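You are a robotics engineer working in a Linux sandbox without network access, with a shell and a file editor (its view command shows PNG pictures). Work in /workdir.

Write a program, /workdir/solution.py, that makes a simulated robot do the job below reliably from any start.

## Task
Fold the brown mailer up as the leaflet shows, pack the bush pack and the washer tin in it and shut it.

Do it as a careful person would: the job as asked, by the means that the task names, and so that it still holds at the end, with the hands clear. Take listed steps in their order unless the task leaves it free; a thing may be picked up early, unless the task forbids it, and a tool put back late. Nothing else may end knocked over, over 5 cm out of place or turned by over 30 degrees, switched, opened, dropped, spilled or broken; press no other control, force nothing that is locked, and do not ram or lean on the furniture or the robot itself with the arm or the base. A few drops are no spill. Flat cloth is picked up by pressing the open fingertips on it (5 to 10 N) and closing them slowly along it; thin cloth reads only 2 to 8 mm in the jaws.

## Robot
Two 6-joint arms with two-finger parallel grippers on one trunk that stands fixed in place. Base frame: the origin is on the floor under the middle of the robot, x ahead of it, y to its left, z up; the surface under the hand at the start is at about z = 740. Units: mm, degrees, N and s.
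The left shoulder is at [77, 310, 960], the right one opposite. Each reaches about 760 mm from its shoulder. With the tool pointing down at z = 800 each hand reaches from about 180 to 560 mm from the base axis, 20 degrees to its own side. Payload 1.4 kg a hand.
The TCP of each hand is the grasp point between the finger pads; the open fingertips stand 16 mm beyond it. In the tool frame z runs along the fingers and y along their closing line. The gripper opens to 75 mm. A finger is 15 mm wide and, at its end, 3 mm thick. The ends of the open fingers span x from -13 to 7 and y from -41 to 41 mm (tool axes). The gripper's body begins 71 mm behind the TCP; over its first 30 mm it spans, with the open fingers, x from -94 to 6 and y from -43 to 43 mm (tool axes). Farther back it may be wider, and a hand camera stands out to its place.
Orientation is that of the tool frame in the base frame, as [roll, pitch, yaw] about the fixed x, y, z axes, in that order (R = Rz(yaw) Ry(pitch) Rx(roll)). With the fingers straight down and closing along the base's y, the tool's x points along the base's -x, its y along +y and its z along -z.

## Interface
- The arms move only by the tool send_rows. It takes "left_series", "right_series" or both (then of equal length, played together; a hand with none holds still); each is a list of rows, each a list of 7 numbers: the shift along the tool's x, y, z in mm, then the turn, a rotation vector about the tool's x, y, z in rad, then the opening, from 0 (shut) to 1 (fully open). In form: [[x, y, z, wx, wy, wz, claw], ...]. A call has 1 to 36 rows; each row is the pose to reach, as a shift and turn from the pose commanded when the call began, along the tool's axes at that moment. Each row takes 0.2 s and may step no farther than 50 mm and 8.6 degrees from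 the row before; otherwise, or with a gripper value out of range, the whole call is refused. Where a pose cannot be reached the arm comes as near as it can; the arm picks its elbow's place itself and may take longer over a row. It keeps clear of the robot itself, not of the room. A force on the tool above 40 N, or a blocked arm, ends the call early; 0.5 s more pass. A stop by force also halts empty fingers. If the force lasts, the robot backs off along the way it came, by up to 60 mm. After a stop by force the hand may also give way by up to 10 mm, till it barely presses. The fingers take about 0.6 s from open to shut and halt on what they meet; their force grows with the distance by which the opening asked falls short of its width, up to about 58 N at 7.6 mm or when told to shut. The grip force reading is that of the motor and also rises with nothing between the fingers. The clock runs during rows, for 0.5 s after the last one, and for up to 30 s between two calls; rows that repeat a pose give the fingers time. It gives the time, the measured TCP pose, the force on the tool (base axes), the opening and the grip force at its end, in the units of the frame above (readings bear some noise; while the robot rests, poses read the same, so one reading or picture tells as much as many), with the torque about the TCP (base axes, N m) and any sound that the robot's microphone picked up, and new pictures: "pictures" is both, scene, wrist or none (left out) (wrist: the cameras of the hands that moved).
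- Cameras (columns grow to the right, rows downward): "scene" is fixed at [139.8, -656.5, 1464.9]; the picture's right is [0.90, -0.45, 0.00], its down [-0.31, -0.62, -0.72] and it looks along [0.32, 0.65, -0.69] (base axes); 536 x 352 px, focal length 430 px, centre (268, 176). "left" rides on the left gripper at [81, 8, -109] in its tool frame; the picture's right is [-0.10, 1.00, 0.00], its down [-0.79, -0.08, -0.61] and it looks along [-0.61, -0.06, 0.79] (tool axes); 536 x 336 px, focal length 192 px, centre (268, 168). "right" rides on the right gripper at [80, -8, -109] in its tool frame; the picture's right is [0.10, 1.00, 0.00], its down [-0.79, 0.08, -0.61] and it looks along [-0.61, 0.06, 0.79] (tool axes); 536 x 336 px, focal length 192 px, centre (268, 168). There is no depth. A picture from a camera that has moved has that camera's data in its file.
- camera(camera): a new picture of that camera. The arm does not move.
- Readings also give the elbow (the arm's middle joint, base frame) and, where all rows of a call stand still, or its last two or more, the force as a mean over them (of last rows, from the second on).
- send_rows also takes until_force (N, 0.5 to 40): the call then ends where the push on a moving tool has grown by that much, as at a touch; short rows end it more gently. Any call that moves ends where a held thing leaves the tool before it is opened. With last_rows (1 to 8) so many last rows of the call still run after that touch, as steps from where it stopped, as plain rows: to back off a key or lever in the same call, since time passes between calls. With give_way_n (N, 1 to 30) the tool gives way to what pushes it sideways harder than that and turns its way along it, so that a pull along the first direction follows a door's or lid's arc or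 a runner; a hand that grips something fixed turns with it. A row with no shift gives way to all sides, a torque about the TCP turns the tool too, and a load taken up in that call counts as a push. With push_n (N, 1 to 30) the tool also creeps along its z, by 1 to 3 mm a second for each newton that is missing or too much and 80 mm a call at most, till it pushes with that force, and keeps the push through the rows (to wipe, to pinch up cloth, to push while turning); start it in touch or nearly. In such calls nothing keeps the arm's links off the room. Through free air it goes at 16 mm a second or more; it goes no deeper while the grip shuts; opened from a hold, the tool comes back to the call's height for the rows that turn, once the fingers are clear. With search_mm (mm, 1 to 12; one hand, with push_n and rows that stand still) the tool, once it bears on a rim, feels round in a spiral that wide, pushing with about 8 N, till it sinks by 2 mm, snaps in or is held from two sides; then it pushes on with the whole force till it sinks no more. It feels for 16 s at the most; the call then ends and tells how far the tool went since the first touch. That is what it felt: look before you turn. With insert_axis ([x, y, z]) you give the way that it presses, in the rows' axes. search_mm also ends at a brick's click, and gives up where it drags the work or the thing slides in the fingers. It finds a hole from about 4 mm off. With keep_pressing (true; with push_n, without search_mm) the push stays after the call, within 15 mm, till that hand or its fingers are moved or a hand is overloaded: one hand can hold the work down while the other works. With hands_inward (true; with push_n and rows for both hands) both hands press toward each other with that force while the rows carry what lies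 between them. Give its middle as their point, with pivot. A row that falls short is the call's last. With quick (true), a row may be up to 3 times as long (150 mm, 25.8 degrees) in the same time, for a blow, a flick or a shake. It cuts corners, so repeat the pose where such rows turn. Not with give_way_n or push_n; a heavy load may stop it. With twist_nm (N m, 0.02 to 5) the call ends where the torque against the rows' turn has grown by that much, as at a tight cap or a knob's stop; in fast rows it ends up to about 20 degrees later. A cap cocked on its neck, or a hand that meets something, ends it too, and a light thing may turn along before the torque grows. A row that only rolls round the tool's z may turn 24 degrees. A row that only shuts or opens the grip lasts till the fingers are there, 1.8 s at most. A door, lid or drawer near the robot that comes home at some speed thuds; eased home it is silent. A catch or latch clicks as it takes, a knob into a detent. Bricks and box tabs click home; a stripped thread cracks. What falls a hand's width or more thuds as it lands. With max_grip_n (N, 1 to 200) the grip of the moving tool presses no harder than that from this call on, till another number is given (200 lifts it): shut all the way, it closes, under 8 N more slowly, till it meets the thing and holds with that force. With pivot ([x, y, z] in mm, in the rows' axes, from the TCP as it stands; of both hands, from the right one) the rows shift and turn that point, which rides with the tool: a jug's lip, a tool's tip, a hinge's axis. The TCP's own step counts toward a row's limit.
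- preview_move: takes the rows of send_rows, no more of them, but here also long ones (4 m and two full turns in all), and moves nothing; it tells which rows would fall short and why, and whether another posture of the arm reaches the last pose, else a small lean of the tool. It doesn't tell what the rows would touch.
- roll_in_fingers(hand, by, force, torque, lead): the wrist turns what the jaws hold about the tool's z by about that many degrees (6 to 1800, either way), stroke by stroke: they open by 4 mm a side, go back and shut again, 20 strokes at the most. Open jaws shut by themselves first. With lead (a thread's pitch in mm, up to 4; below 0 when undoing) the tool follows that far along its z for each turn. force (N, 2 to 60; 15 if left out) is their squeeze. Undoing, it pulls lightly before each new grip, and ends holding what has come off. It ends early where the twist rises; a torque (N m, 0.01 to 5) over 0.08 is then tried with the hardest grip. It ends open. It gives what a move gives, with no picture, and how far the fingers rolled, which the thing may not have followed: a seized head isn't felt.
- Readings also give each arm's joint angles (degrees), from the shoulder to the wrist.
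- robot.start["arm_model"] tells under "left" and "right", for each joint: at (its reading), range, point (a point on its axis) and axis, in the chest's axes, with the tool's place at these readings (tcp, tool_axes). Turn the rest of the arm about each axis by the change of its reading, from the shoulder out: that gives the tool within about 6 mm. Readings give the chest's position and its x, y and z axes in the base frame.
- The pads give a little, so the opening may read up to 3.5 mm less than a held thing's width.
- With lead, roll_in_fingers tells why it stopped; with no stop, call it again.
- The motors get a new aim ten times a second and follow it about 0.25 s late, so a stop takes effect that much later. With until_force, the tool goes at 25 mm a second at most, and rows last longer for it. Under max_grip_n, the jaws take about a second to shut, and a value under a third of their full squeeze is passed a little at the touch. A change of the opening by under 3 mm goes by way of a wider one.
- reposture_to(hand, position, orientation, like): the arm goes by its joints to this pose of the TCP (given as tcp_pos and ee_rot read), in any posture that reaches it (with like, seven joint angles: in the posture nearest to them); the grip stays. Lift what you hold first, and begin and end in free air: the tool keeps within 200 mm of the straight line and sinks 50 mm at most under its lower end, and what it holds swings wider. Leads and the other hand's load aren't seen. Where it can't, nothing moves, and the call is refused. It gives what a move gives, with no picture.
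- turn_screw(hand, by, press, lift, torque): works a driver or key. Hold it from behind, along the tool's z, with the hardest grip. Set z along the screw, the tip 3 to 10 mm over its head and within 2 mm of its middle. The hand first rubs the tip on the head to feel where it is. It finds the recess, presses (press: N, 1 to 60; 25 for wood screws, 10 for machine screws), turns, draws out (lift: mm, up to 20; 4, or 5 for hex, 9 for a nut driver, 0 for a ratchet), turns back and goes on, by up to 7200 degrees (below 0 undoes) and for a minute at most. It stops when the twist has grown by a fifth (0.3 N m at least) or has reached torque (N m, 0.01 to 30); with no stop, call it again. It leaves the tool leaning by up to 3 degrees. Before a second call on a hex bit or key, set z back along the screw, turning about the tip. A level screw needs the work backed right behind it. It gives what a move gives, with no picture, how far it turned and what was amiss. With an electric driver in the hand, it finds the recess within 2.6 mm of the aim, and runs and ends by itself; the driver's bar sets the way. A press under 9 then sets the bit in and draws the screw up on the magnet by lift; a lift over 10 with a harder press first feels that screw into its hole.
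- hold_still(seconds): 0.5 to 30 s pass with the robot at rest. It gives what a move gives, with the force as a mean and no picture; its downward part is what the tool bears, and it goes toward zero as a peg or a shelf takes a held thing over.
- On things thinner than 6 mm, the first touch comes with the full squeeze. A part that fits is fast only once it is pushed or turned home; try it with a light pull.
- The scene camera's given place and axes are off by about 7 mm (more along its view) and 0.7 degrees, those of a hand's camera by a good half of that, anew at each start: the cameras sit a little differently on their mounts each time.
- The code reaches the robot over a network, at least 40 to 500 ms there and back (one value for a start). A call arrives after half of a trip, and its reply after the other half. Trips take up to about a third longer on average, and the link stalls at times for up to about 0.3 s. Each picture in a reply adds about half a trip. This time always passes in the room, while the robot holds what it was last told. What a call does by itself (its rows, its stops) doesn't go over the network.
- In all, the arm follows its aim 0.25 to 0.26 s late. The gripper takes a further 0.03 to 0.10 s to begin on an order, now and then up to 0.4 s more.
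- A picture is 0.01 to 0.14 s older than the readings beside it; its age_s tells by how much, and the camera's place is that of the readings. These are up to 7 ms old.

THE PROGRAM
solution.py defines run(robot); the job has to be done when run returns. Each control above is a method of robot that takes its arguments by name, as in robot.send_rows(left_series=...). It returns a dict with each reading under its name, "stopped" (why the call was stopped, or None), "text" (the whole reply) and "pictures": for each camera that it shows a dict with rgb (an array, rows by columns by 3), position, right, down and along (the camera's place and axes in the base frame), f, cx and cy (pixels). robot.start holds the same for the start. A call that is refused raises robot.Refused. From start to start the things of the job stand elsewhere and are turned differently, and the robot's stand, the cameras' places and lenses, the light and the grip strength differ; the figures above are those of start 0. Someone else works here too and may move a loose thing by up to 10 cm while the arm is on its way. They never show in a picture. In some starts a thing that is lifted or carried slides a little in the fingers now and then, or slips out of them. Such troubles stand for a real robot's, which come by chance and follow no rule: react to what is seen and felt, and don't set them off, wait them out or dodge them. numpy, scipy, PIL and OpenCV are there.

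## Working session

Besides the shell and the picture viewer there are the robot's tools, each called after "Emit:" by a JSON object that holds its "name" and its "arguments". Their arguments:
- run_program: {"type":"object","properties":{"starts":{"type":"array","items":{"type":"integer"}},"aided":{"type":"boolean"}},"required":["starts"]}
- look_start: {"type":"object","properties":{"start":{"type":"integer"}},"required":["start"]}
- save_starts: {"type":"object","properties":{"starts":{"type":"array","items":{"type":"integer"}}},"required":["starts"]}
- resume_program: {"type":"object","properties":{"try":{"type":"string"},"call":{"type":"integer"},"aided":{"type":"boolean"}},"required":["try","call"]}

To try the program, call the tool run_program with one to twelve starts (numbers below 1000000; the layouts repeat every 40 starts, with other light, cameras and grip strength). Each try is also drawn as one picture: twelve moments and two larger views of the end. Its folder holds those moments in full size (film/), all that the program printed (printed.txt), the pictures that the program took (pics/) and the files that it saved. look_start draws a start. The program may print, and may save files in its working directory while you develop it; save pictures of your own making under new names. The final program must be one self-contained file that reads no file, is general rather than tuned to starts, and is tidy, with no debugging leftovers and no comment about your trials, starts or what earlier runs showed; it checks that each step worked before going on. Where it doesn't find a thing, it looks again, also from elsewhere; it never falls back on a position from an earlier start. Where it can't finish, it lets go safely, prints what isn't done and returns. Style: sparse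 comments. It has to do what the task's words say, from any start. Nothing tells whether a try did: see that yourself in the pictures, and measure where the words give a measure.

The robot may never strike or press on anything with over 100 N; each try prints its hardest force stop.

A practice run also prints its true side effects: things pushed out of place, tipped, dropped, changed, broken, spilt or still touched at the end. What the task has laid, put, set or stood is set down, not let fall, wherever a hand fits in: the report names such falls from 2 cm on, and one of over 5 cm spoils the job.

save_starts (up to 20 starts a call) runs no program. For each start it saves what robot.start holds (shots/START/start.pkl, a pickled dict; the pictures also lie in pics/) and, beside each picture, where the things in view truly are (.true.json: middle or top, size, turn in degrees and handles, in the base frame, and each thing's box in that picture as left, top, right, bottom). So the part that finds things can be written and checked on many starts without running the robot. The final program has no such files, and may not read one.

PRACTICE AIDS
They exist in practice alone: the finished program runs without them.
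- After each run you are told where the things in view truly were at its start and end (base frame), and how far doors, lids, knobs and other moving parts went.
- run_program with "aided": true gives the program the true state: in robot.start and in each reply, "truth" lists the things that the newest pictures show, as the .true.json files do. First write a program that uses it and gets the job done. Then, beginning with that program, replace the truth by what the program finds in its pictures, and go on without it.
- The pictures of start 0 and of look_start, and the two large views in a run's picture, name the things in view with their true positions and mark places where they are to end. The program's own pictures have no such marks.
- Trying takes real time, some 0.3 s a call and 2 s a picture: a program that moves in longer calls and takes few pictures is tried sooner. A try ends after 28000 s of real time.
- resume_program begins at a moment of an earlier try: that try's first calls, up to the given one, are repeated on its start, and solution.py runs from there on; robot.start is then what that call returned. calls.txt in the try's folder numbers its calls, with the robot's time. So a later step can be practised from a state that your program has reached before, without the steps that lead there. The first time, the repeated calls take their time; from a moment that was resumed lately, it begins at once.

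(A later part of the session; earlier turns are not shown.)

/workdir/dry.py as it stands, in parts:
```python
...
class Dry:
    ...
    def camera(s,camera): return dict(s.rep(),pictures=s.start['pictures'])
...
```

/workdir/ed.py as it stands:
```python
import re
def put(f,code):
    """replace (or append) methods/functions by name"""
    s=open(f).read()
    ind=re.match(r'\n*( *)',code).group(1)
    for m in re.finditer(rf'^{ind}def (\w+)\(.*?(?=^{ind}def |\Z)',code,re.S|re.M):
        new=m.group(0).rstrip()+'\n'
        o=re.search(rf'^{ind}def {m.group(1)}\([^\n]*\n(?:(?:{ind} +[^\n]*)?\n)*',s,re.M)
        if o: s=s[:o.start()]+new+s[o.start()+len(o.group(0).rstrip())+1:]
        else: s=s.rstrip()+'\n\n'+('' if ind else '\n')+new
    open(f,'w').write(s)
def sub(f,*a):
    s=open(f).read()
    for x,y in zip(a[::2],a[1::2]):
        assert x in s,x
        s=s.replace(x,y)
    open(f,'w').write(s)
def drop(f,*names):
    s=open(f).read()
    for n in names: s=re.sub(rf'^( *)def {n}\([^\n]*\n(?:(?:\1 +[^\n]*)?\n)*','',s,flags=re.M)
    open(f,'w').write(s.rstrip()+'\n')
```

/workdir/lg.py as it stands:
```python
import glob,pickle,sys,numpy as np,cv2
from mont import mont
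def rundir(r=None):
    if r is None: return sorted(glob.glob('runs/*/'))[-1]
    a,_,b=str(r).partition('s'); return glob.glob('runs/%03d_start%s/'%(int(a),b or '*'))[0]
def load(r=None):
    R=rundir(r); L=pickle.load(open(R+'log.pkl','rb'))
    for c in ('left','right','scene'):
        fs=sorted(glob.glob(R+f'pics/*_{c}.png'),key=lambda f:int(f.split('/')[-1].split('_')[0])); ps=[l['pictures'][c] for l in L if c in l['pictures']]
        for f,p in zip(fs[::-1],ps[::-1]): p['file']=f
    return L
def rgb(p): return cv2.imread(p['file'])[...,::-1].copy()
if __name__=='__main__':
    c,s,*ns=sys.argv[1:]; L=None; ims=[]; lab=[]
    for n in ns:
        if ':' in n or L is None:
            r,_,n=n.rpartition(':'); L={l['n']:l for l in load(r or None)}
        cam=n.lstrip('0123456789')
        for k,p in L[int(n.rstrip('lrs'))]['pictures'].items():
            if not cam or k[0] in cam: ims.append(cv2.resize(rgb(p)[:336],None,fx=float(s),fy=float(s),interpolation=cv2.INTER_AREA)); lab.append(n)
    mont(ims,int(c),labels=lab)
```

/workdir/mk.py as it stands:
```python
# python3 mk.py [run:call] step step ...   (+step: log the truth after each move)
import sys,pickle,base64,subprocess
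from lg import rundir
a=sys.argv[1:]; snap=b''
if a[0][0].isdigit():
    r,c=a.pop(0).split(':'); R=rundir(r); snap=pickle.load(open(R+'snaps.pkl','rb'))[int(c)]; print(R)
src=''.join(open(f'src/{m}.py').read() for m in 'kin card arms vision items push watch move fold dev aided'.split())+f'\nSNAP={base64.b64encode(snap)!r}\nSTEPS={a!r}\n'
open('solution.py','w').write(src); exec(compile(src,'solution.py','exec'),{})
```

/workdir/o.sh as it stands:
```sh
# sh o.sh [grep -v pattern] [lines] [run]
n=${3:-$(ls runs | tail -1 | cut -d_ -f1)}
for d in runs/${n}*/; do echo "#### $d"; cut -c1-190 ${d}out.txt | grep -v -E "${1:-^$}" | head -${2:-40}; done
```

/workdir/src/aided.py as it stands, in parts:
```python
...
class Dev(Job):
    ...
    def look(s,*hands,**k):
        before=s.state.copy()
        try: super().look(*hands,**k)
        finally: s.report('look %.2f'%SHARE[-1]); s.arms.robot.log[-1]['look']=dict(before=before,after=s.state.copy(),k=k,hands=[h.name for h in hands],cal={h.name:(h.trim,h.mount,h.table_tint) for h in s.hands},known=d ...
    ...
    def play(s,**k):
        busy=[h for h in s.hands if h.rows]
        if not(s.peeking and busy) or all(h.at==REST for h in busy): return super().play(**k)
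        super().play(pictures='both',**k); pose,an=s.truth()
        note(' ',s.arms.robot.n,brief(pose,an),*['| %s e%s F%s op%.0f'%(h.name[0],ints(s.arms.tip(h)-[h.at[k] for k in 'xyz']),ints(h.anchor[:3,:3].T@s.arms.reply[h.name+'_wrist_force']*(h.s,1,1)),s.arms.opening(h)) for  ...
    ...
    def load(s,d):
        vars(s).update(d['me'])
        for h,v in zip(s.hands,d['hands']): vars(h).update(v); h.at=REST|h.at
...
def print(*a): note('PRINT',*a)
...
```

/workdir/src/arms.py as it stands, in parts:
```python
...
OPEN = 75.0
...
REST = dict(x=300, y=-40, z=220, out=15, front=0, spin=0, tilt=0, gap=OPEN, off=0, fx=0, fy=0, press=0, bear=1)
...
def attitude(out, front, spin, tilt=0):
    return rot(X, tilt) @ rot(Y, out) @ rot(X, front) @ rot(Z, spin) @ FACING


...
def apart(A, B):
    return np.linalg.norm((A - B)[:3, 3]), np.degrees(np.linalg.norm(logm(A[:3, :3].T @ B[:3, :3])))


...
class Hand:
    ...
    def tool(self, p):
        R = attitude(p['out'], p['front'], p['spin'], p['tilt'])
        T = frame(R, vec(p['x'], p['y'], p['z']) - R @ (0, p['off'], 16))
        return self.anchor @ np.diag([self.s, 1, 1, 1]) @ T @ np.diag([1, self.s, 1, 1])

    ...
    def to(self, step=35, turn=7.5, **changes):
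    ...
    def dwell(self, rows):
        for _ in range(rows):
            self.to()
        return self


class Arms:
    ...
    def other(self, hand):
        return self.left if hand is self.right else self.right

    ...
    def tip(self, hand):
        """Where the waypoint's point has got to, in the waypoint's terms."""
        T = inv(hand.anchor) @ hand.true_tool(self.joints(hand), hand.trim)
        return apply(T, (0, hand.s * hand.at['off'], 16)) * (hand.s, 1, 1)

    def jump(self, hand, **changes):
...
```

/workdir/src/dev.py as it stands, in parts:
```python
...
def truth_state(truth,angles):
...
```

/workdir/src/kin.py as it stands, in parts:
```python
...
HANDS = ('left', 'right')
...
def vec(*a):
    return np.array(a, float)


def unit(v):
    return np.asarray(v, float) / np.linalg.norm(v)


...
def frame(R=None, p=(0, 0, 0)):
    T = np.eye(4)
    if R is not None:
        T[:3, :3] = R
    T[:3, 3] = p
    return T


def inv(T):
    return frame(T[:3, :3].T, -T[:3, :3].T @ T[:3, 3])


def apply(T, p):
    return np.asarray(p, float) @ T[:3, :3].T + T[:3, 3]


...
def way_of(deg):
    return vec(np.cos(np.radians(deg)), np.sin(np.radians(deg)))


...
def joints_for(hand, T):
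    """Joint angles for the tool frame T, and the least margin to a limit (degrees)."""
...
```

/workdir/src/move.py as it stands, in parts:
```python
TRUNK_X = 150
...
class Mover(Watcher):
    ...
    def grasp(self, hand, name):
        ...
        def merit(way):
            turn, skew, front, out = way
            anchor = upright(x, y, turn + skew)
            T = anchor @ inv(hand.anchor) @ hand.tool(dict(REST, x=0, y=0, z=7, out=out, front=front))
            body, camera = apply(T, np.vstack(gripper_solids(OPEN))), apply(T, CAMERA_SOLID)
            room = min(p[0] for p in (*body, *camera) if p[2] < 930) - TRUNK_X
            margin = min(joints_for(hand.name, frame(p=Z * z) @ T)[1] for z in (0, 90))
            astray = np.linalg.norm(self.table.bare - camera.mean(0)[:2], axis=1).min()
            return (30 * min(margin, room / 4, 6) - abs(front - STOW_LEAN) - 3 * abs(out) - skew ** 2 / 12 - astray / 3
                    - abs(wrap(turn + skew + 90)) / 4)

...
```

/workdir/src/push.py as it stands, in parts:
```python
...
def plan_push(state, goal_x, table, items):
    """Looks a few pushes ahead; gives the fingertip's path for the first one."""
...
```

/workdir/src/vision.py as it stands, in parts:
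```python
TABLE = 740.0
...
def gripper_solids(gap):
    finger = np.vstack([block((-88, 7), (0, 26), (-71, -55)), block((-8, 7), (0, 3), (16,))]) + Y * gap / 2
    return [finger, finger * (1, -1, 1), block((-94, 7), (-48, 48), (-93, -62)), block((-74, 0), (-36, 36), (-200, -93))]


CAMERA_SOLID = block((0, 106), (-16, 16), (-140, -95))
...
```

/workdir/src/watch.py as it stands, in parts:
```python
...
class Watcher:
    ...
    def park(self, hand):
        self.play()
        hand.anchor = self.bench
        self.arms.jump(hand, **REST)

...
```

```bash
cd /workdir && sh o.sh '^$' 70
```

```text
#### runs/049_start1/
== survey() @ 0 t 0
33 calib 0.96  | err [282,-110,-134]
== +lay_out() @ 34 t 34
38 bush pack [222,128,258] [222,126,750,-102,0]
41 bush pack [222,128,258] [222,126,750,-102,0]
  42 (284.3 -110.7 -0.3 y-134.1 t0)  | l e[-1,-1,1] F[-1,0,3] op52
  43 (284.2 -110.7 -0.1 y-134.0 t0)  | l e[-1,-3,2] F[1,-2,11] op52
  44 (284.2 -110.7 -0.1 y-134.0 t0)  | l e[-1,-1,-2] F[-1,1,-4] op68
46 bush pack [510,290,2] [517,290,750,0,0]
52 look 0.98 (284.2 -110.6 -0.1 y-134.0 t0)  | err [1,-4,0]
  53 (284.2 -110.6 -0.1 y-134.0 t0)  | r e[0,0,1] F[0,1,2] op0
  54 (284.2 -110.6 0.2 y-134.0 t0)  | r e[0,-1,-2] F[-1,-4,6] op0
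  55 (268.1 -70.1 0.2 y-123.2 t0)  | r e[3,0,2] F[1,-4,2] op0
  56 (268.1 -70.1 0.2 y-123.2 t0)  | r e[2,0,0] F[1,0,-2] op0
60 look 1.00 (268.0 -70.0 0.1 y-123.0 t0)  | err [1,-4,0]
65 look 0.98 (268.1 -69.9 0.2 y-123.2 t0)  | err [1,-4,0]
  66 (268.1 -70.0 0.2 y-123.2 t0)  | r e[-1,-1,1] F[-1,-2,2] op0
  67 (268.1 -70.0 0.2 y-123.2 t0)  | r e[-2,-1,-1] F[0,-4,6] op0
  68 (247.2 -29.4 0.3 y-124.2 t0)  | r e[5,8,-1] F[2,4,4] op0
  69 (246.2 -27.4 0.2 y-124.5 t0)  | r e[1,0,-3] F[0,1,-3] op0
73 look 0.99 (246.0 -27.0 0.1 y-124.0 t0)  | err [1,-4,-1]
78 look 0.94 (246.3 -27.3 0.2 y-124.5 t0)  | err [1,-4,0]
  79 (246.2 -27.4 0.2 y-124.4 t0)  | r e[-1,0,1] F[0,0,3] op0
  80 (246.2 -27.4 0.2 y-124.4 t0)  | r e[-1,-1,-1] F[-1,2,8] op0
  81 (253.3 -14.8 0.2 y-116.3 t0)  | r e[1,0,2] F[2,-2,3] op0
  82 (253.3 -14.8 0.2 y-116.3 t0)  | r e[1,0,-4] F[1,-1,-1] op0
86 look 0.99 (253.0 -15.0 0.1 y-116.0 t0)  | err [0,-4,-1]
91 look 0.93 (253.3 -14.8 0.2 y-116.3 t0)  | err [1,-4,0]
  92 (253.4 -14.8 0.2 y-116.4 t0)  | r e[-1,-2,2] F[1,-1,2] op0
  93 (253.4 -14.8 0.2 y-116.4 t0)  | r e[-1,-2,-1] F[-1,-1,7] op0
  94 (257.9 -5.1 0.2 y-109.0 t0)  | r e[2,-1,2] F[2,-5,1] op0
  95 (257.9 -5.1 0.2 y-109.0 t0)  | r e[2,-1,-2] F[2,-1,-2] op0
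99 look 1.00 (258.0 -5.0 0.1 y-109.0 t0)  | err [0,-4,0]
104 look 0.93 (257.9 -5.3 0.2 y-109.0 t0)  | err [1,-4,0]
  105 (257.9 -5.3 0.2 y-109.0 t0)  | r e[-1,0,1] F[-1,-1,1] op0
  106 (257.9 -5.3 0.2 y-109.0 t0)  | r e[-1,-1,-2] F[-1,-2,7] op0
  107 (261.3 3.2 0.2 y-103.0 t0)  | r e[2,-1,2] F[4,-5,2] op0
  108 (261.3 3.2 0.2 y-103.0 t0)  | r e[0,0,-3] F[1,-1,-2] op0
112 look 0.99 (261.0 3.0 0.1 y-103.0 t0)  | err [-1,-4,0]
117 look 0.98 (261.4 3.2 0.2 y-103.1 t0)  | err [-2,-4,0]
  118 (261.4 3.3 0.2 y-103.1 t0)  | l e[0,0,1] F[0,1,0] op0
  119 (261.4 3.3 0.2 y-103.1 t0)  | l e[-1,0,-4] F[1,-4,7] op0
  120 (261.4 3.3 0.2 y-103.1 t0)  | l e[-8,36,-3] F[0,7,8] op0
  121 (251.3 0.5 0.1 y-98.1 t0)  | l e[-2,1,-11] F[0,0,-1] op0
125 look 1.00 (251.0 1.0 0.1 y-98.0 t0)  | err [-1,-4,0]
130 look 0.89 (251.2 0.6 0.1 y-98.1 t0)  | err [-1,-3,0]
  131 (251.2 0.6 0.1 y-98.1 t0)  | l e[-1,0,0] F[0,0,2] op0
  132 (251.2 0.6 0.1 y-98.1 t0)  | l e[-1,-1,-1] F[0,0,7] op0
  133 (251.2 0.6 0.1 y-98.1 t0)  | l e[6,4,-1] F[1,3,-1] op0
  134 (251.2 0.6 0.1 y-98.1 t0)  | l e[1,-1,-2] F[-1,0,-2] op0
138 look 1.00 (251.0 1.0 0.1 y-98.0 t0)  | err [0,-4,0]
143 look 0.74 (251.2 0.6 0.1 y-98.1 t0)  | err [0,-4,0] rfe=4
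  144 (251.2 0.6 0.1 y-98.1 t0)  | l e[0,-1,1] F[0,0,3] op0
  145 (251.2 0.6 0.1 y-98.1 t0)  | l e[0,-2,-1] F[0,-3,8] op0
  146 (251.3 0.6 0.2 y-98.1 t0)  | l e[5,2,0] F[2,3,2] op0
  147 (251.3 0.6 0.0 y-98.1 t0)  | l e[2,-1,0] F[0,-1,0] op0
151 look 1.00 (251.0 1.0 -0.0 y-98.0 t0)  | err [0,-4,0] rfe=4
156 look 0.74 (251.2 0.6 -0.0 y-98.1 t0)  | err [0,-3,0] rfe=4
  157 (251.2 0.6 -0.0 y-98.1 t0)  | l e[-1,1,1] F[0,0,2] op0
  158 (251.2 0.6 -0.0 y-98.1 t0)  | l e[-1,-1,0] F[1,-1,9] op0
  159 (251.3 0.1 0.2 y-98.1 t0)  | l e[3,1,0] F[0,3,1] op0
  160 (251.3 -0.1 0.1 y-98.1 t0)  | l e[1,0,-1] F[1,0,-3] op0
164 look 1.00 (251.0 0.0 0.1 y-98.0 t0)  | err [-1,-4,0] rfe=4
169 look 0.92 (251.2 -0.1 0.2 y-98.0 t0)  | err [0,-4,0]
  170 (251.2 -0.1 0.2 y-98.0 t0)  | r e[0,-1,1] F[0,-1,2] op0
  171 (251.2 -0.1 0.2 y-98.0 t0)  | r e[-1,-2,-1] F[2,-3,8] op0
  172 (255.5 1.1 0.3 y-95.8 t0)  | r e[2,-3,3] F[1,-3,1] op0
  173 (255.5 1.1 0.2 y-95.8 t0)  | r e[1,-1,0] F[0,0,-2] op0
177 look 1.00 (256.0 1.0 0.1 y-96.0 t0)  | err [-1,-5,0]
182 look 0.96 (255.7 1.1 0.2 y-95.9 t0)  | err [1,-4,0]
#### runs/049_start28/
== survey() @ 0 t 0
33 calib 0.98  | err [500,-272,-214]
== +lay_out() @ 34 t 37
38 bush pack [574,98,75] [582,97,750,75,0]
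41 bush pack [572,100,75] [582,97,750,75,0]
  42 (505.9 -272.0 -0.1 y146.4 t0)  | l e[0,0,1] F[0,0,2] op53
  43 (506.0 -272.1 -0.1 y146.3 t0)  | l e[-1,0,4] F[0,-4,13] op51
  44 (505.9 -271.9 -0.1 y146.4 t0)  | l e[-1,-1,-2] F[-1,-1,-3] op68
46 bush pack [518,288,174] [526,288,750,174,0]
52 look 0.98 (506.1 -272.1 -0.2 y146.3 t0)  | err [6,2,0]
  53 (506.1 -272.1 -0.2 y146.3 t0)  | r e[0,0,2] F[0,1,2] op0
  54 (506.0 -272.1 -0.2 y146.3 t0)  | r e[-1,0,-2] F[-3,-8,6] op0
  55 (445.0 -184.0 0.1 y175.8 t0)  | r e[3,7,1] F[1,1,2] op0
  56 (444.2 -183.9 0.3 y176.0 t0)  | r e[2,1,-5] F[0,0,-2] op0
60 look 0.99 (444.3 -184.1 0.2 y175.8 t0)  | err [7,0,0]
65 look 0.92 (444.1 -183.9 0.1 y176.0 t0)  | err [6,-1,0]
  66 (444.1 -183.9 0.1 y176.0 t0)  | r e[1,-1,2] F[0,0,2] op0
  67 (444.1 -183.9 0.1 y176.0 t0)  | r e[-1,-1,-3] F[-1,-5,7] op0
  68 (408.3 -95.7 0.2 y-162.7 t0)  | r e[2,-1,2] F[0,1,1] op0
  69 (408.3 -95.7 0.2 y-162.7 t0)  | r e[2,-1,-1] F[0,0,-2] op0
73 look 0.99 (408.2 -95.8 0.1 y-162.7 t0)  | err [6,-3,0]
78 look 0.98 (408.3 -95.7 0.3 y-162.7 t0)  | err [5,-2,0]
  79 (408.3 -95.7 0.3 y-162.7 t0)  | r e[0,0,1] F[0,0,2] op0
  80 (408.3 -95.7 0.3 y-162.7 t0)  | r e[-1,-1,-1] F[1,0,6] op0
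  81 (353.4 -56.8 0.1 y-132.1 t0)  | r e[3,26,-1] F[7,0,6] op0
  82 (344.7 -58.0 0.1 y-128.9 t0)  | r e[-2,8,-14] F[-1,2,-2] op0
86 look 0.98 (344.7 -58.2 0.0 y-129.0 t0)  | err [3,-6,0]
91 look 0.86 (344.5 -58.0 0.1 y-128.8 t0)  | err [3,-5,0]
  92 (344.6 -58.0 0.1 y-128.8 t0)  | r e[-1,-1,1] F[0,0,2] op0
  93 (344.6 -58.0 0.1 y-128.8 t0)  | r e[-2,-1,-1] F[0,-3,8] op0
  94 (366.6 -52.1 0.3 y-118.5 t0)  | r e[1,0,3] F[0,2,0] op0
  95 (366.7 -52.1 0.2 y-118.5 t0)  | r e[1,-1,-1] F[1,-1,-2] op0
99 look 0.96 (367.0 -52.3 0.1 y-118.7 t0)  | err [2,-7,0]
104 look 0.92 (366.8 -51.9 0.3 y-118.5 t0)  | err [3,-9,0]
  105 (366.7 -51.9 0.3 y-118.5 t0)  | l e[-1,0,1] F[0,0,3] op0
  106 (366.7 -51.9 0.3 y-118.5 t0)  | l e[-1,-1,-5] F[3,-4,8] op0
  107 (355.9 -106.0 0.4 y-106.9 t0)  | l e[0,2,-1] F[2,-3,2] op0
  108 (355.9 -106.0 0.4 y-106.9 t0)  | l e[1,1,-4] F[0,1,-2] op0
112 look 0.97 (355.9 -106.1 0.1 y-107.0 t0)  | err [2,-7,0]
117 look 0.94 (356.0 -106.0 0.2 y-106.9 t0)  | err [3,-6,0]
  118 (356.0 -106.0 0.2 y-106.9 t0)  | r e[0,0,0] F[0,0,2] op0
  119 (356.0 -106.0 0.2 y-106.9 t0)  | r e[-1,-1,-1] F[1,-2,7] op0
  120 (367.1 -83.9 0.4 y-102.8 t0)  | r e[3,-1,3] F[1,-4,2] op0
  121 (367.1 -83.9 0.4 y-102.8 t0)  | r e[2,0,-1] F[0,0,-2] op0
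125 look 0.98 (367.1 -83.9 0.1 y-102.8 t0)  | err [1,-7,0]
130 look 0.92 (367.1 -83.9 0.3 y-102.8 t0)  | err [1,-6,0]
  131 (367.1 -83.9 0.3 y-102.8 t0)  | r e[0,-1,1] F[0,0,2] op0
  132 (367.1 -83.9 0.3 y-102.8 t0)  | r e[-1,-1,-1] F[0,-3,7] op0
  133 (374.9 -64.0 0.3 y-98.5 t0)  | r e[1,1,2] F[1,-2,3] op0
  134 (374.9 -64.0 0.3 y-98.5 t0)  | r e[1,-1,-3] F[1,-2,-1] op0
138 look 0.96 (375.0 -64.0 0.1 y-98.6 t0)  | err [0,-7,0]
143 look 0.94 (374.9 -64.0 0.2 y-98.5 t0)  | err [1,-6,0]
  144 (374.9 -64.0 0.2 y-98.5 t0)  | r e[-1,-1,1] F[0,0,2] op0
  145 (374.9 -64.0 0.2 y-98.5 t0)  | r e[-1,-1,-1] F[0,-4,7] op0
  146 (378.6 -43.8 0.1 y-96.2 t0)  | r e[2,0,2] F[2,-4,2] op0
  147 (378.6 -43.8 0.0 y-96.2 t0)  | r e[2,0,-1] F[0,1,-2] op0
151 look 0.91 (378.7 -43.8 -0.0 y-96.3 t0)  | err [0,-8,0]
156 look 0.91 (378.6 -43.8 -0.0 y-96.3 t0)  | err [0,-7,0]
  157 (378.6 -43.8 -0.0 y-96.3 t0)  | r e[-1,0,2] F[0,0,2] op0
  158 (378.6 -43.8 -0.0 y-96.3 t0)  | r e[-2,-1,-1] F[1,-4,8] op0
  159 (382.9 -31.6 0.2 y-93.6 t0)  | r e[2,1,2] F[2,-4,2] op0
  160 (382.9 -31.6 0.1 y-93.7 t0)  | r e[1,0,-1] F[0,1,-2] op0
164 look 0.98 (382.9 -31.6 0.1 y-93.6 t0)  | err [0,-7,0]
169 look 0.94 (383.0 -31.7 0.1 y-93.7 t0)  | err [0,-7,0]
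  170 (383.0 -31.7 0.1 y-93.7 t0)  | r e[-1,-1,1] F[1,1,2] op0
  171 (383.0 -31.7 0.1 y-93.7 t0)  | r e[-2,-1,-1] F[1,-4,8] op0
  172 (384.8 -19.9 0.3 y-92.2 t0)  | r e[2,-1,2] F[2,-3,1] op0
  173 (384.8 -19.9 0.3 y-92.2 t0)  | r e[1,-1,-1] F[0,0,-2] op0
177 look 0.97 (384.8 -20.0 0.1 y-92.2 t0)  | err [-1,-7,0]
182 look 0.94 (384.8 -20.0 0.2 y-92.2 t0)  | err [-1,-6,0]
```

```bash
cd /workdir && cat > t2.py <<'E'
from vis import *
np.set_printoptions(precision=1)
for r in ('49s28','49s1'):
  L=load(r)
  def T(l,h): return frame(Rotation.from_euler('xyz',l[h+'_ee_rot'],degrees=True).as_matrix(),l[h+'_tcp_pos'])
  for a,b in zip(L,L[1:]):
    if b['args'].get('push_n')==3:
        h=[h for h in HANDS if h+'_series' in b['args']][0]
        rows=np.array(b['args'][h+'_series'])
        A,B=T(a,h),T(b,h); p,q=apply(A,(0,0,16)),apply(B,(0,0,16))
        Pa,Pb=truth_state(a['truth'],{})[0],truth_state(b['truth'],{})[0]
        print(b['n'],h[0],len(rows),'cmd',rows[-1,:3],'moved',q-p,'in blank before',apply(inv(Pa),p)[:2],'after',apply(inv(Pb),q)[:2],'q',np.round(b[h+'_joint angles']).astype(int))
E
python3 t2.py
```

```text
55 r 22 cmd [-150.9  142.    30.2] moved [-27.6 204.2   0.1] in blank before [-158.1   75.8] after [-125.2   25.6] q [  9  57   0  70  38  79 -49]
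68 r 25 cmd [-214.3  103.7   58.4] moved [ 27.9 241.4   4.9] in blank before [-113.2  236.5] after [-125.8  134.1] q [ 13  55   0  74  31  81 -44]
81 r 22 cmd [-96.  182.2  -7.7] moved [-73.5 176.    0.1] in blank before [-162.5   73.2] after [-191.8   40.1] q [ 44  60   0  70  17 103 -16]
94 r 22 cmd [-162.2 -115.3   46.8] moved [188.   81.8   6. ] in blank before [136.5 128.3] after [ 11.5 211.3] q [ 15  56   0  71  38  79 -42]
107 l 16 cmd [ -50.4 -136.    20.3] moved [ -80.5 -120.8    4.1] in blank before [-154.8  -79.7] after [-83.4 -94.4] q [ 51  32   0 116  13  86  -4]
120 r 19 cmd [-167.5   -9.    48.4] moved [ 97.4 141.2   4.4] in blank before [159.6  72.6] after [ 29.2 118.8] q [ 20  46   0  90  30  80 -38]
133 r 16 cmd [-138.4   -0.7   40.2] moved [ 77.  120.4   3.5] in blank before [157.6  71.8] after [ 53.  113.4] q [ 21  47   0  90  30  80 -37]
146 r 12 cmd [-90.8  29.9  26.5] moved [24.5 93.1  3.6] in blank before [157.9  77.6] after [86.  84.2] q [ 22  42   0  98  26  80 -36]
159 r 10 cmd [-77.5   6.4  22.7] moved [38.9 68.7  3.9] in blank before [155.4  70.7] after [99.9 94.6] q [ 21  45   0  93  28  80 -37]
172 r 7 cmd [-48.8  21.4  14.4] moved [ 8.1 50.5  4.2] in blank before [156.1  78. ] after [119.1  78.7] q [ 21  43   0  97  27  80 -37]
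185 r 6 cmd [-43.1  10.8  12.6] moved [13.4 39.7  3.6] in blank before [247.4  21.2] after [212.7  29.8] q [ 11  32   0 117  20  78 -47]
198 r 5 cmd [-35.    7.9  10.3] moved [13.4 31.6  2.4] in blank before [156.5  72. ] after [126.9  82.4] q [ 21  45   0  94  29  80 -37]
55 r 19 cmd [-162.1   57.4   40.6] moved [ 34.2 171.1   3.9] in blank before [ 77.1 260.2] after [-12.  211.7] q [ 18  41   0 101  27  81 -42]
68 r 10 cmd [-37.1  72.7   8.7] moved [-35.4  62.9   1.1] in blank before [120.3 229. ] after [105.9 206.5] q [ 14  24   0 132  12  82 -46]
81 r 22 cmd [-199.1  -19.6   51.2] moved [120.9 166.8   5.2] in blank before [ 96.4 237.7] after [-59.6 255.3] q [ 27  56   0  71  38  83 -32]
94 r 16 cmd [-138.4   -8.3   35.7] moved [ 79.9 116.5   4.5] in blank before [ 95.9 236.8] after [ -0.3 259. ] q [ 25  56   0  72  39  82 -34]
107 r 14 cmd [-114.2    4.8   29.4] moved [ 55.1 100.8   5. ] in blank before [ 93.7 238.2] after [ 16.3 256.7] q [ 28  56   0  71  37  84 -32]
120 l 7 cmd [ 32.4 -44.7  -9. ] moved [-19.   -2.7   0.9] in blank before [-199.4   76.8] after [-192.5   58.9] q [ 22  22   0 136   0  82 -35]
133 l 4 cmd [-14.1 -26.4   3.9] moved [-10.  -19.7   0.5] in blank before [-248.5    1.4] after [-227.6   -5.7] q [ 18  12   0 151   4  81 -38]
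146 l 4 cmd [-13.9 -26.4   3.9] moved [-11.3 -20.9   0.5] in blank before [-249.4  -26.2] after [-227.2  -34.4] q [ 20   7   0 157   3  81 -37]
159 l 4 cmd [-13.9 -26.4   3.8] moved [-12.4 -22.7   0.2] in blank before [-249.1  -25.2] after [-225.4  -34.3] q [ 20   7   0 157   3  81 -37]
172 r 7 cmd [-47.8 -22.4  13. ] moved [43.1 29.2  4.4] in blank before [130.8 124. ] after [103.8 154.6] q [ 28  36   0 109  22  82 -31]
185 r 6 cmd [-40.4 -17.3  11. ] moved [34.4 24.5  3.5] in blank before [131. 125.] after [106.1 153.5] q [ 28  37   0 108  22  82 -31]
198 r 6 cmd [-40.6 -16.7  11. ] moved [31.9 24.2  3.3] in blank before [131.1 124.9] after [109.8 149.1] q [ 28  38   0 107  24  82 -31]
```

```bash
cd /workdir && python3 - <<'E'
from ed import *
put('src/move.py','''
    def leeway(self, hand, T):
        """The least room that a tool frame leaves at the joints' limits, the trunk, the leaflet and the fixture."""
        x, y, z = apply(T, np.vstack(gripper_solids(OPEN)[2:] + [CAMERA_SOLID])).T
        rooms = (x[z < 930] - TRUNK_X, (self.table.far + (z - TABLE) / 2 - x)[abs(y) < 270],
                 self.table.left + (z - TABLE) - y, z - TABLE - 8)
        return min(joints_for(hand.name, T)[1], np.concatenate(rooms).min() / 4, 6)

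    def push_blank(self, goal_x):
        """Slides a fingertip along the table against the blank's edge; aslant, the soft wrist keeps it down."""
        path = plan_push(self.state, goal_x, self.table, [complex(*p[:2]) for p in self.places.values() if p is not None])
        path = apply(inv(self.bench), np.c_[path, np.full(len(path), TABLE)])
        ways = vec(*map(unit, np.gradient(path, axis=0)))

        def stroke(hand, bearing, spin):
            out, front = 36 * way_of(bearing)
            z = abs(attitude(out, front, spin)[2, :2]) @ (8, 3)
            return [dict(REST, x=x, y=y, z=z, out=out, front=front, spin=spin, gap=0, fx=fx, fy=fy, press=4)
                    for (x, y, _), (fx, fy, _) in zip(path * (hand.s, 1, 1), 3 * ways * (hand.s, 1, 1))]

        def merit(manner):
            hand = manner[0]
            tools = [hand.tool(p) for p in stroke(*manner)]
            digging = max(0.1, (ways @ tools[0][:3, 2]).max())
            return min(self.leeway(hand, T) for T in (frame(p=60 * Z) @ tools[0], *tools[::4], tools[-1])) - 8 * digging - abs(manner[2]) / 100

        hand, *manner = max(product(self.hands, range(0, 360, 20), range(-30, 121, 30)), key=merit)
        first, *others = stroke(hand, *manner)
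        first.update(fx=0, fy=0)
        before = self.pose
        self.arms.jump(hand, **dict(first, z=75, press=0))
        self.look(hand.to(z=55), self.arms.other(hand))
        if max(apart(before, self.pose)) < 15:
            hand.to(z=first['z'] + 6).to(step=4, **first).dwell(1)
            self.play()
            for p in others:
                hand.to(step=14, **p)
            hand.dwell(2)
            self.play()
        self.park(hand.to(z=20, fx=0, fy=0, press=0).to(z=80))
        self.look(*self.hands)
''')
sub('src/move.py','''            body, camera = apply(T, np.vstack(gripper_solids(OPEN))), apply(T, CAMERA_SOLID)
            room = min(p[0] for p in (*body, *camera) if p[2] < 930) - TRUNK_X
            margin = min(joints_for(hand.name, frame(p=Z * z) @ T)[1] for z in (0, 90))
            astray = np.linalg.norm(self.table.bare - camera.mean(0)[:2], axis=1).min()
            return (30 * min(margin, room / 4, 6) -''','''            leeway = min(self.leeway(hand, frame(p=Z * z) @ T) for z in (0, 90))
            astray = np.linalg.norm(self.table.bare - apply(T, CAMERA_SOLID).mean(0)[:2], axis=1).min()
            return (30 * leeway -''')
E
python3 mk.py 49s28:34 '+lay_out()'
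```

```text
runs/049_start28/
```

Emit:
{"name": "resume_program", "arguments": {"try": "049_start28", "call": 34, "aided": true}}

```text
start 28: the program ran to its end; ended at 303 s after 213 calls; force stops 17, the hardest at 40 N; side effects: none; picture: runs/050_start28/film.png
truly, at the start (base frame, mm): brown mailer middle [506.0, -272.0, 741.0], turned 146.0 degrees; bush pack middle [582.0, 97.0, 750.0], turned 75.0 degrees; brown mailer inside top [504.0, -275.0, 743.0], turned 146.0 degrees; washer tin middle [596.0, -527.0, 749.0], turned 149.0 degrees; sealing sleeve middle [423.0, 360.0, 749.0], turned -90.0 degrees; sealing sleeve middle [419.0, 420.0, 749.0], turned -90.0 degrees; blanking slide middle [491.0, 465.0, 799.0], turned -90.0 degrees; sealing sleeve middle [423.0, 480.0, 749.0], turned -90.0 degrees; test nipple middle [492.0, 380.0, 766.0], turned -90.0 degrees; blanking slide middle [539.0, 465.0, 799.0], turned -90.0 degrees; test nipple middle [540.0, 380.0, 766.0], turned -90.0 degrees; nipple holder middle [540.0, 380.0, 750.0], turned -90.0 degrees; brown mailer tuck flap middle [366.0, -482.0, 741.0], turned to -0.0 degrees (shut 90.0, open 0.0); slide holder middle [540.0, 465.0, 755.0], turned -90.0 degrees; brown mailer right lid wing middle [327.0, -359.0, 741.0], turned to 0.0 degrees (shut 90.0, open 0.0); blanking slide middle [587.0, 465.0, 799.0], turned -90.0 degrees
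truly, at the end (base frame, mm): brown mailer middle [430.0, -164.0, 742.0], turned 179.0 degrees; bush pack middle [528.0, 288.0, 750.0], turned 173.0 degrees; brown mailer inside top [430.0, -168.0, 743.0], turned 179.0 degrees; washer tin middle [596.0, -527.0, 749.0], turned 149.0 degrees; brown mailer right lid wing middle [325.0, -333.0, 742.0], turned to 0.0 degrees (shut 90.0, open 0.0); brown mailer right back ear middle [319.0, -247.0, 742.0], turned to 0.1 degrees (shut 90.0, open 0.0); sealing sleeve middle [423.0, 360.0, 749.0], turned -90.0 degrees; brown mailer lid middle [426.0, -335.0, 742.0], turned to 0.0 degrees (shut 90.0, open 0.0); brown mailer back wall middle [428.0, -251.0, 742.0], turned to -0.0 degrees (shut 90.0, open 0.0); sealing sleeve middle [419.0, 420.0, 749.0], turned -90.0 degrees; test nipple middle [492.0, 380.0, 766.0], turned -90.0 degrees; brown mailer tuck flap middle [424.0, -417.0, 742.0], turned to 0.0 degrees (shut 90.0, open 0.0); brown mailer right outer wall middle [309.0, -161.0, 742.0], turned to 0.0 degrees (shut 90.0, open 0.0); blanking slide middle [491.0, 465.0, 799.0], turned -90.0 degrees; brown mailer right wall top middle [273.0, -160.0, 742.0], turned to 0.0 degrees (shut 90.0, open 0.0); test nipple middle [540.0, 380.0, 766.0], turned -90.0 degrees
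truly, parts that move: brown mailer tuck flap turns from 90 (shut) to 0 (open) degrees: -0 at the start, -0 to -0 on the way, 0 at the end; brown mailer right lid wing turns from 90 (shut) to 0 (open) degrees: 0 at the start, 0 to 0 on the way, 0 at the end; brown mailer right back ear turns from 90 (shut) to 0 (open) degrees: 0 at the start, 0 to 0.1 on the way, 0.1 at the end; brown mailer right outer wall turns from 90 (shut) to 0 (open) degrees: -0 at the start, -0 to -0 on the way, 0 at the end; brown mailer right wall top turns from 90 (shut) to 0 (open) degrees: 0 at the start, 0 to 0 on the way, 0 at the end; brown mailer back wall turns from 90 (shut) to 0 (open) degrees: -0 at the start, -0 to -0 on the way, -0 at the end; brown mailer lid turns from 90 (shut) to 0 (open) degrees: -0 at the start, -0 to -0 on the way, 0 at the end; brown mailer right inner wall turns from 90 (shut) to 0 (open) degrees: 0 at the start, 0 to 0 on the way, 0 at the end
```

```bash
cd /workdir && sh o.sh '^$' 70
```

```text
#### runs/050_start28/
== +lay_out() @ 34 t 37
38 bush pack [574,98,75] [582,97,750,75,0]
41 bush pack [572,100,75] [582,97,750,75,0]
  42 (505.9 -272.0 -0.1 y146.4 t0)  | l e[0,0,1] F[6,1,1] op54
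  43 (505.9 -271.9 -0.1 y146.4 t0)  | l e[-1,2,5] F[-1,-5,11] op51
  44 (505.9 -271.9 -0.1 y146.4 t0)  | l e[-1,-1,-3] F[1,-2,-3] op68
46 bush pack [518,288,174] [528,288,750,173,0]
52 look 0.98 (506.0 -272.1 -0.2 y146.3 t0)  | err [4,3,0]
  53 (506.0 -272.1 -0.2 y146.3 t0)  | r e[1,-4,-3] F[-2,-6,5] op0
  ! 54 stopped in row 7 (right hand): the force on the tool passed its limit at 40 N (the readings are from after the stop); the commande
PRINT While trying to bring the blank in front of the robot: stopped in row 7 (right hand): the force on the tool passed its limit at 40 N (the readings are from after the stop); the command
  55 (500.1 -258.4 0.3 y150.3 t0)  | r e[9,2,3] F[5,2,8] op20
  56 (499.9 -258.3 0.2 y150.2 t0)  | r e[5,-2,-4] F[-2,-5,-1] op20
62 look 0.98 (499.9 -258.4 0.3 y150.2 t0)  | err [4,4,0]
  63 (499.9 -258.4 0.3 y150.2 t0)  | r e[0,-3,-2] F[5,6,7] op0
  ! 64 stopped in row 4 (right hand): the force on the tool passed its limit at 40 N (the readings are from after the stop); the commande
PRINT While trying to bring the blank in front of the robot: stopped in row 4 (right hand): the force on the tool passed its limit at 40 N (the readings are from after the stop); the command
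  65 (499.9 -258.4 0.3 y150.2 t0)  | r e[9,0,2] F[5,-7,8] op20
  66 (499.9 -258.3 0.2 y150.2 t0)  | r e[2,1,-5] F[4,9,-1] op20
72 look 0.98 (499.9 -258.4 0.3 y150.2 t0)  | err [4,3,0]
  73 (499.9 -258.4 0.3 y150.2 t0)  | r e[0,-4,-2] F[-3,-8,5] op0
  ! 74 stopped in row 8 (right hand): the force on the tool passed its limit at 40 N (the readings are from after the stop); the commande
PRINT While trying to bring the blank in front of the robot: stopped in row 8 (right hand): the force on the tool passed its limit at 40 N (the readings are from after the stop); the command
  75 (494.1 -245.1 0.3 y154.8 t0)  | r e[15,4,3] F[5,-8,8] op20
  76 (488.1 -242.0 0.2 y154.5 t0)  | r e[3,-1,-5] F[1,0,-1] op20
82 look 0.99 (488.1 -242.0 0.1 y154.5 t0)  | err [5,2,0]
  83 (488.2 -242.0 0.2 y154.4 t0)  | r e[1,0,-4] F[0,-1,-2] op0
87 look 0.97 (488.2 -242.1 0.2 y154.4 t0)  | err [6,3,0]
92 look 0.97 (488.1 -242.0 0.1 y154.5 t0)  | err [6,2,0]
  93 (488.1 -242.0 0.2 y154.5 t0)  | r e[1,-4,-2] F[-3,-9,6] op0
  ! 94 stopped in row 13 (right hand): the force on the tool passed its limit at 40 N (the readings are from after the stop); the command
PRINT While trying to bring the blank in front of the robot: stopped in row 13 (right hand): the force on the tool passed its limit at 40 N (the readings are from after the stop); the comman
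  95 (464.9 -195.7 0.3 y168.8 t0)  | r e[7,4,4] F[6,2,7] op20
  96 (457.9 -194.5 0.4 y168.1 t0)  | r e[2,-1,-4] F[-1,0,-1] op20
102 look 0.97 (457.8 -194.6 0.2 y168.1 t0)  | err [6,1,0]
  103 (457.8 -194.6 0.2 y168.1 t0)  | r e[2,0,-4] F[0,0,-2] op0
107 look 0.99 (457.7 -194.5 0.2 y168.1 t0)  | err [7,2,0]
112 look 0.92 (457.9 -194.6 0.3 y168.1 t0)  | err [5,1,0]
  113 (457.9 -194.5 0.3 y168.1 t0)  | r e[0,-4,-1] F[0,-2,5] op0
  ! 114 stopped in row 7 (right hand): the force on the tool passed its limit at 40 N (the readings are from after the stop); the commande
PRINT While trying to bring the blank in front of the robot: stopped in row 7 (right hand): the force on the tool passed its limit at 40 N (the readings are from after the stop); the command
  115 (451.0 -186.0 0.3 y170.8 t0)  | r e[9,4,4] F[6,-4,11] op20
  116 (443.3 -184.9 0.3 y170.2 t0)  | r e[1,0,-5] F[0,6,-3] op20
122 look 0.94 (443.3 -184.9 0.3 y170.2 t0)  | err [5,2,0]
  123 (443.3 -184.9 0.3 y170.2 t0)  | r e[0,-1,-4] F[1,0,-2] op0
127 look 0.99 (443.3 -184.9 0.2 y170.2 t0)  | err [7,0,0]
132 look 0.93 (443.3 -184.9 0.3 y170.2 t0)  | err [5,2,0]
  133 (443.3 -184.9 0.3 y170.2 t0)  | r e[1,-2,-2] F[-2,-7,5] op0
  ! 134 stopped in row 4 (right hand): the force on the tool passed its limit at 40 N (the readings are from after the stop); the commande
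PRINT While trying to bring the blank in front of the robot: stopped in row 4 (right hand): the force on the tool passed its limit at 40 N (the readings are from after the stop); the command
  135 (443.3 -184.9 0.3 y170.2 t0)  | r e[8,6,4] F[8,4,9] op20
  136 (440.4 -185.1 0.3 y169.6 t0)  | r e[1,-2,-5] F[1,3,-1] op20
142 look 0.95 (440.4 -185.1 0.3 y169.7 t0)  | err [5,2,0]
  143 (440.4 -185.1 0.3 y169.7 t0)  | r e[0,-4,-2] F[-1,-7,6] op0
  ! 144 stopped in row 4 (right hand): the force on the tool passed its limit at 40 N (the readings are from after the stop); the commande
PRINT While trying to bring the blank in front of the robot: stopped in row 4 (right hand): the force on the tool passed its limit at 40 N (the readings are from after the stop); the command
  145 (440.4 -185.1 0.3 y169.7 t0)  | r e[6,-9,3] F[6,-10,13] op20
  146 (440.4 -185.1 0.3 y169.7 t0)  | r e[2,0,-3] F[-1,-2,-1] op20
152 look 0.94 (440.4 -185.1 0.3 y169.7 t0)  | err [5,1,0]
  153 (440.4 -185.1 0.3 y169.7 t0)  | r e[0,-3,-1] F[2,2,6] op0
  ! 154 stopped in row 6 (right hand): the force on the tool passed its limit at 40 N (the readings are from after the stop); the commande
PRINT While trying to bring the blank in front of the robot: stopped in row 6 (right hand): the force on the tool passed its limit at 40 N (the readings are from after the stop); the command
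  155 (440.4 -185.1 0.3 y169.7 t0)  | r e[19,-10,1] F[13,-7,21] op20
  156 (440.4 -185.1 0.3 y169.7 t0)  | r e[0,0,-5] F[2,6,-2] op20
162 look 0.94 (440.4 -185.1 0.3 y169.7 t0)  | err [5,1,0]
  163 (440.4 -185.1 0.3 y169.7 t0)  | r e[-1,-4,-2] F[-1,-6,6] op0
  ! 164 stopped in row 4 (right hand): the force on the tool passed its limit at 40 N (the readings are from after the stop); the commande
PRINT While trying to bring the blank in front of the robot: stopped in row 4 (right hand): the force on the tool passed its limit at 40 N (the readings are from after the stop); the command
  165 (440.4 -185.1 0.3 y169.7 t0)  | r e[6,-8,3] F[8,-8,15] op20
  166 (440.4 -185.1 0.3 y169.7 t0)  | r e[2,-1,-5] F[1,8,-1] op20
```

```bash
cd /workdir && cat > t2.py <<'E'
from vis import *
np.set_printoptions(precision=2)
L=load(sys.argv[1])
def T(l,h): return frame(Rotation.from_euler('xyz',l[h+'_ee_rot'],degrees=True).as_matrix(),l[h+'_tcp_pos'])
k=0
for a,b in zip(L,L[1:]):
    if b.get('stopped'):
        h=[h for h in HANDS if h+'_series' in b['args']][0]
        rows=np.array(b['args'][h+'_series'])
        A,B=T(a,h),T(b,h); p,q=apply(A,(0,0,16)),apply(B,(0,0,16))
        print(b['n'],h[0],len(rows),'way',unit(A[:3,:3]@(rows[4,:3]-rows[1,:3])),'toolz',A[:3,2],'x',A[:3,0],'moved',q-p,'q',np.round(b[h+'_joint angles']).astype(int),b[h+'_wrist_force'])
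        k+=1
        if k==1: print(b['text'][:600])
        if k>7: break
E
python3 t2.py 50s28
```

```text
54 r 23 way [0.03 1.   0.04] toolz [ 0.41  0.41 -0.81] x [-0.91  0.18 -0.37] moved [ 3.74 38.99  2.53] q [-19  65   0  59  36  59  -8] [5.9, -1.9, 1.9]
time_s: 65.0
left_tcp_pos: [349.3, 304.1, 977.2]
left_ee_rot: [-163.3, 1.4, -175.7]
left_wrist_force: [-0.7, -0.2, -0.5]
left_wrist_torque: [0.02, 0.01, 0.0]
left_opening: 68.5
left_grip_force: 0.1
left_joint angles: [-9.5, 12.8, 0.0, 92.4, 75.0, 73.3, -5.4]
left_elbow: [137.2, 313.2, 1216.9]
right_tcp_pos: [587.4, -392.4, 761.3]
right_ee_rot: [151.4, 23.9, 168.7]
right_wrist_force: [5.9, -1.9, 1.9]
right_wrist_torque: [0.01, 0.02, 0.02]
right_opening: 0.0
right_grip_force: 0.2
right_joint angles: [-18.7, 65.1, 0.0, 59.4, 35.6, 58.6, -7.9]
right_elbow: [306.0, -383.0, 1071.1]
right joints allo
64 r 23 way [0.03 1.   0.05] toolz [ 0.42  0.42 -0.8 ] x [-0.91  0.19 -0.38] moved [ 0.07 11.25  2.62] q [-21  68   0  52  42  59 -11] [-0.6, 0.1, 1.8]
74 r 26 way [-0.04  1.    0.05] toolz [ 0.42  0.42 -0.81] x [-0.91  0.18 -0.37] moved [ 3.29 35.98  1.75] q [-16  64   0  62  33  61  -6] [-0.2, 0.5, 2.3]
94 r 26 way [0.03 1.   0.05] toolz [ 0.41  0.42 -0.81] x [-0.91  0.18 -0.37] moved [ 4.53 92.37  1.86] q [-8 58  0 74 22 62  3] [0.6, 0.8, 0.6]
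114 r 26 way [-0.22  0.97  0.04] toolz [ 0.41  0.43 -0.8 ] x [-0.91  0.19 -0.37] moved [-3.05 32.35  2.12] q [-6 55  0 81 18 65  6] [2.1, 1.2, -0.9]
134 r 23 way [-0.25  0.97  0.06] toolz [ 0.24  0.55 -0.8 ] x [-0.97  0.13 -0.2 ] moved [-1.15 10.45  2.34] q [-9 68  0 56 44 56 -2] [0.4, 1.6, 1.5]
144 r 25 way [0.08 1.   0.04] toolz [ 0.41  0.43 -0.8 ] x [-0.91  0.19 -0.37] moved [ 0.21 12.    2.2 ] q [-7 60  0 71 27 63  4] [-0.2, -0.1, 1.4]
154 r 25 way [0.09 0.99 0.05] toolz [ 0.42  0.43 -0.8 ] x [-0.91  0.18 -0.37] moved [ 1.05 11.66  1.52] q [-7 58  0 72 26 66  5] [0.6, -1.0, 2.0]
```

```bash
cd /workdir && python3 - <<'E'
from ed import *
put('src/move.py','''
    def push_blank(self, goal_x):
        """Slides a fingertip along the table against the blank's edge."""
        path = plan_push(self.state, goal_x, self.table, [complex(*p[:2]) for p in self.places.values() if p is not None])
        path = apply(inv(self.bench), np.c_[path, np.full(len(path), TABLE)])
        ways = vec(*map(unit, np.gradient(path, axis=0)))

        def stroke(hand, out, front, spin):
            z = abs(attitude(out, front, spin)[2, :2]) @ (8, 3) + 2
            return [dict(REST, x=x * hand.s, y=y, z=z, out=out, front=front, spin=spin, gap=0) for x, y, _ in path]

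        def merit(manner):
            tools = [manner[0].tool(p) for p in stroke(*manner)]
            leeway = min(self.leeway(manner[0], T) for T in (frame(p=60 * Z) @ tools[0], *tools[::4], tools[-1]))
            digging = max(-0.1, (ways @ tools[0][:3, 2]).max())
            return 2 * min(leeway, 4) - 10 * digging - np.hypot(*manner[1:3]) / 30

        hand, *manner = max(product(self.hands, (-15, 0, 15), (-10, 5, 20, 35), (0, 50, 100)), key=merit)
        first, *others = stroke(hand, *manner)
        before = self.pose
        self.arms.jump(hand, **dict(first, z=75))
        self.look(hand.to(z=55), self.arms.other(hand))
        if max(apart(before, self.pose)) < 15:
            hand.to(z=first['z'] + 10).to(**first)
            self.play()
            hand.dwell(4).to(step=1.5, x=first['x'] + 18 * ways[0, 0] * hand.s, y=first['y'] + 18 * ways[0, 1])
            for p in others:
                hand.to(step=9, **p)
            self.play(push_n=3)
            x, y, _ = 2 * path[-1] * (hand.s, 1, 1) - self.arms.tip(hand)
            hand.to(step=6, x=x, y=y)
            self.play(push_n=3)
            hand.to(**others[-1])
        self.park(hand.to(step=8, z=20).to(z=80))
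        self.look(*self.hands)
''')
E
python3 mk.py 49s28:34 '+lay_out()'
```

```text
runs/049_start28/
```

Emit:
{"name": "resume_program", "arguments": {"try": "049_start28", "call": 34, "aided": true}}

```text
start 28: the program ran to its end; ended at 187 s after 95 calls; force stops 0; side effects: none; picture: runs/051_start28/film.png
truly, at the start (base frame, mm): brown mailer middle [506.0, -272.0, 741.0], turned 146.0 degrees; bush pack middle [582.0, 97.0, 750.0], turned 75.0 degrees; brown mailer inside top [504.0, -275.0, 743.0], turned 146.0 degrees; washer tin middle [596.0, -527.0, 749.0], turned 149.0 degrees; sealing sleeve middle [423.0, 360.0, 749.0], turned -90.0 degrees; sealing sleeve middle [419.0, 420.0, 749.0], turned -90.0 degrees; blanking slide middle [491.0, 465.0, 799.0], turned -90.0 degrees; sealing sleeve middle [423.0, 480.0, 749.0], turned -90.0 degrees; test nipple middle [492.0, 380.0, 766.0], turned -90.0 degrees; blanking slide middle [539.0, 465.0, 799.0], turned -90.0 degrees; test nipple middle [540.0, 380.0, 766.0], turned -90.0 degrees; nipple holder middle [540.0, 380.0, 750.0], turned -90.0 degrees; brown mailer tuck flap middle [366.0, -482.0, 741.0], turned to -0.0 degrees (shut 90.0, open 0.0); slide holder middle [540.0, 465.0, 755.0], turned -90.0 degrees; brown mailer right lid wing middle [327.0, -359.0, 741.0], turned to 0.0 degrees (shut 90.0, open 0.0); blanking slide middle [587.0, 465.0, 799.0], turned -90.0 degrees
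truly, at the end (base frame, mm): brown mailer middle [383.0, 0.0, 742.0], turned -91.0 degrees; bush pack middle [527.0, 288.0, 750.0], turned 174.0 degrees; brown mailer inside top [387.0, 0.0, 743.0], turned -91.0 degrees; washer tin middle [596.0, -527.0, 749.0], turned 149.0 degrees; sealing sleeve middle [423.0, 360.0, 749.0], turned -90.0 degrees; brown mailer right inner wall middle [380.0, -192.0, 742.0], turned to 0.0 degrees (shut 90.0, open 0.0); sealing sleeve middle [419.0, 420.0, 749.0], turned -90.0 degrees; brown mailer left inner wall middle [386.0, 192.0, 742.0], turned to 0.0 degrees (shut 90.0, open 0.0); test nipple middle [492.0, 380.0, 766.0], turned -90.0 degrees; blanking slide middle [491.0, 465.0, 799.0], turned -90.0 degrees; brown mailer right wall top middle [381.0, -157.0, 742.0], turned to 0.0 degrees (shut 90.0, open 0.0); brown mailer left wall top middle [386.0, 157.0, 742.0], turned to -0.0 degrees (shut 90.0, open 0.0); test nipple middle [540.0, 380.0, 766.0], turned -90.0 degrees; sealing sleeve middle [423.0, 480.0, 749.0], turned -90.0 degrees; brown mailer right outer wall middle [382.0, -121.0, 742.0], turned to -0.0 degrees (shut 90.0, open 0.0); brown mailer left outer wall middle [385.0, 121.0, 742.0], turned to 0.0 degrees (shut 90.0, open 0.0)
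truly, parts that move: brown mailer tuck flap turns from 90 (shut) to 0 (open) degrees: -0 at the start, -0 to 0.1 on the way, 0.1 at the end; brown mailer right lid wing turns from 90 (shut) to 0 (open) degrees: 0 at the start, 0 to 0 on the way, 0 at the end; brown mailer right back ear turns from 90 (shut) to 0 (open) degrees: 0 at the start, 0 to 0 on the way, -0 at the end; brown mailer right outer wall turns from 90 (shut) to 0 (open) degrees: -0 at the start, -0 to -0 on the way, -0 at the end; brown mailer right wall top turns from 90 (shut) to 0 (open) degrees: 0 at the start, 0 to 0 on the way, 0 at the end; brown mailer back wall turns from 90 (shut) to 0 (open) degrees: -0 at the start, -0 to -0 on the way, 0 at the end; brown mailer lid turns from 90 (shut) to 0 (open) degrees: -0 at the start, -0 to -0 on the way, -0 at the end; brown mailer right inner wall turns from 90 (shut) to 0 (open) degrees: 0 at the start, 0 to 0 on the way, 0 at the end
```

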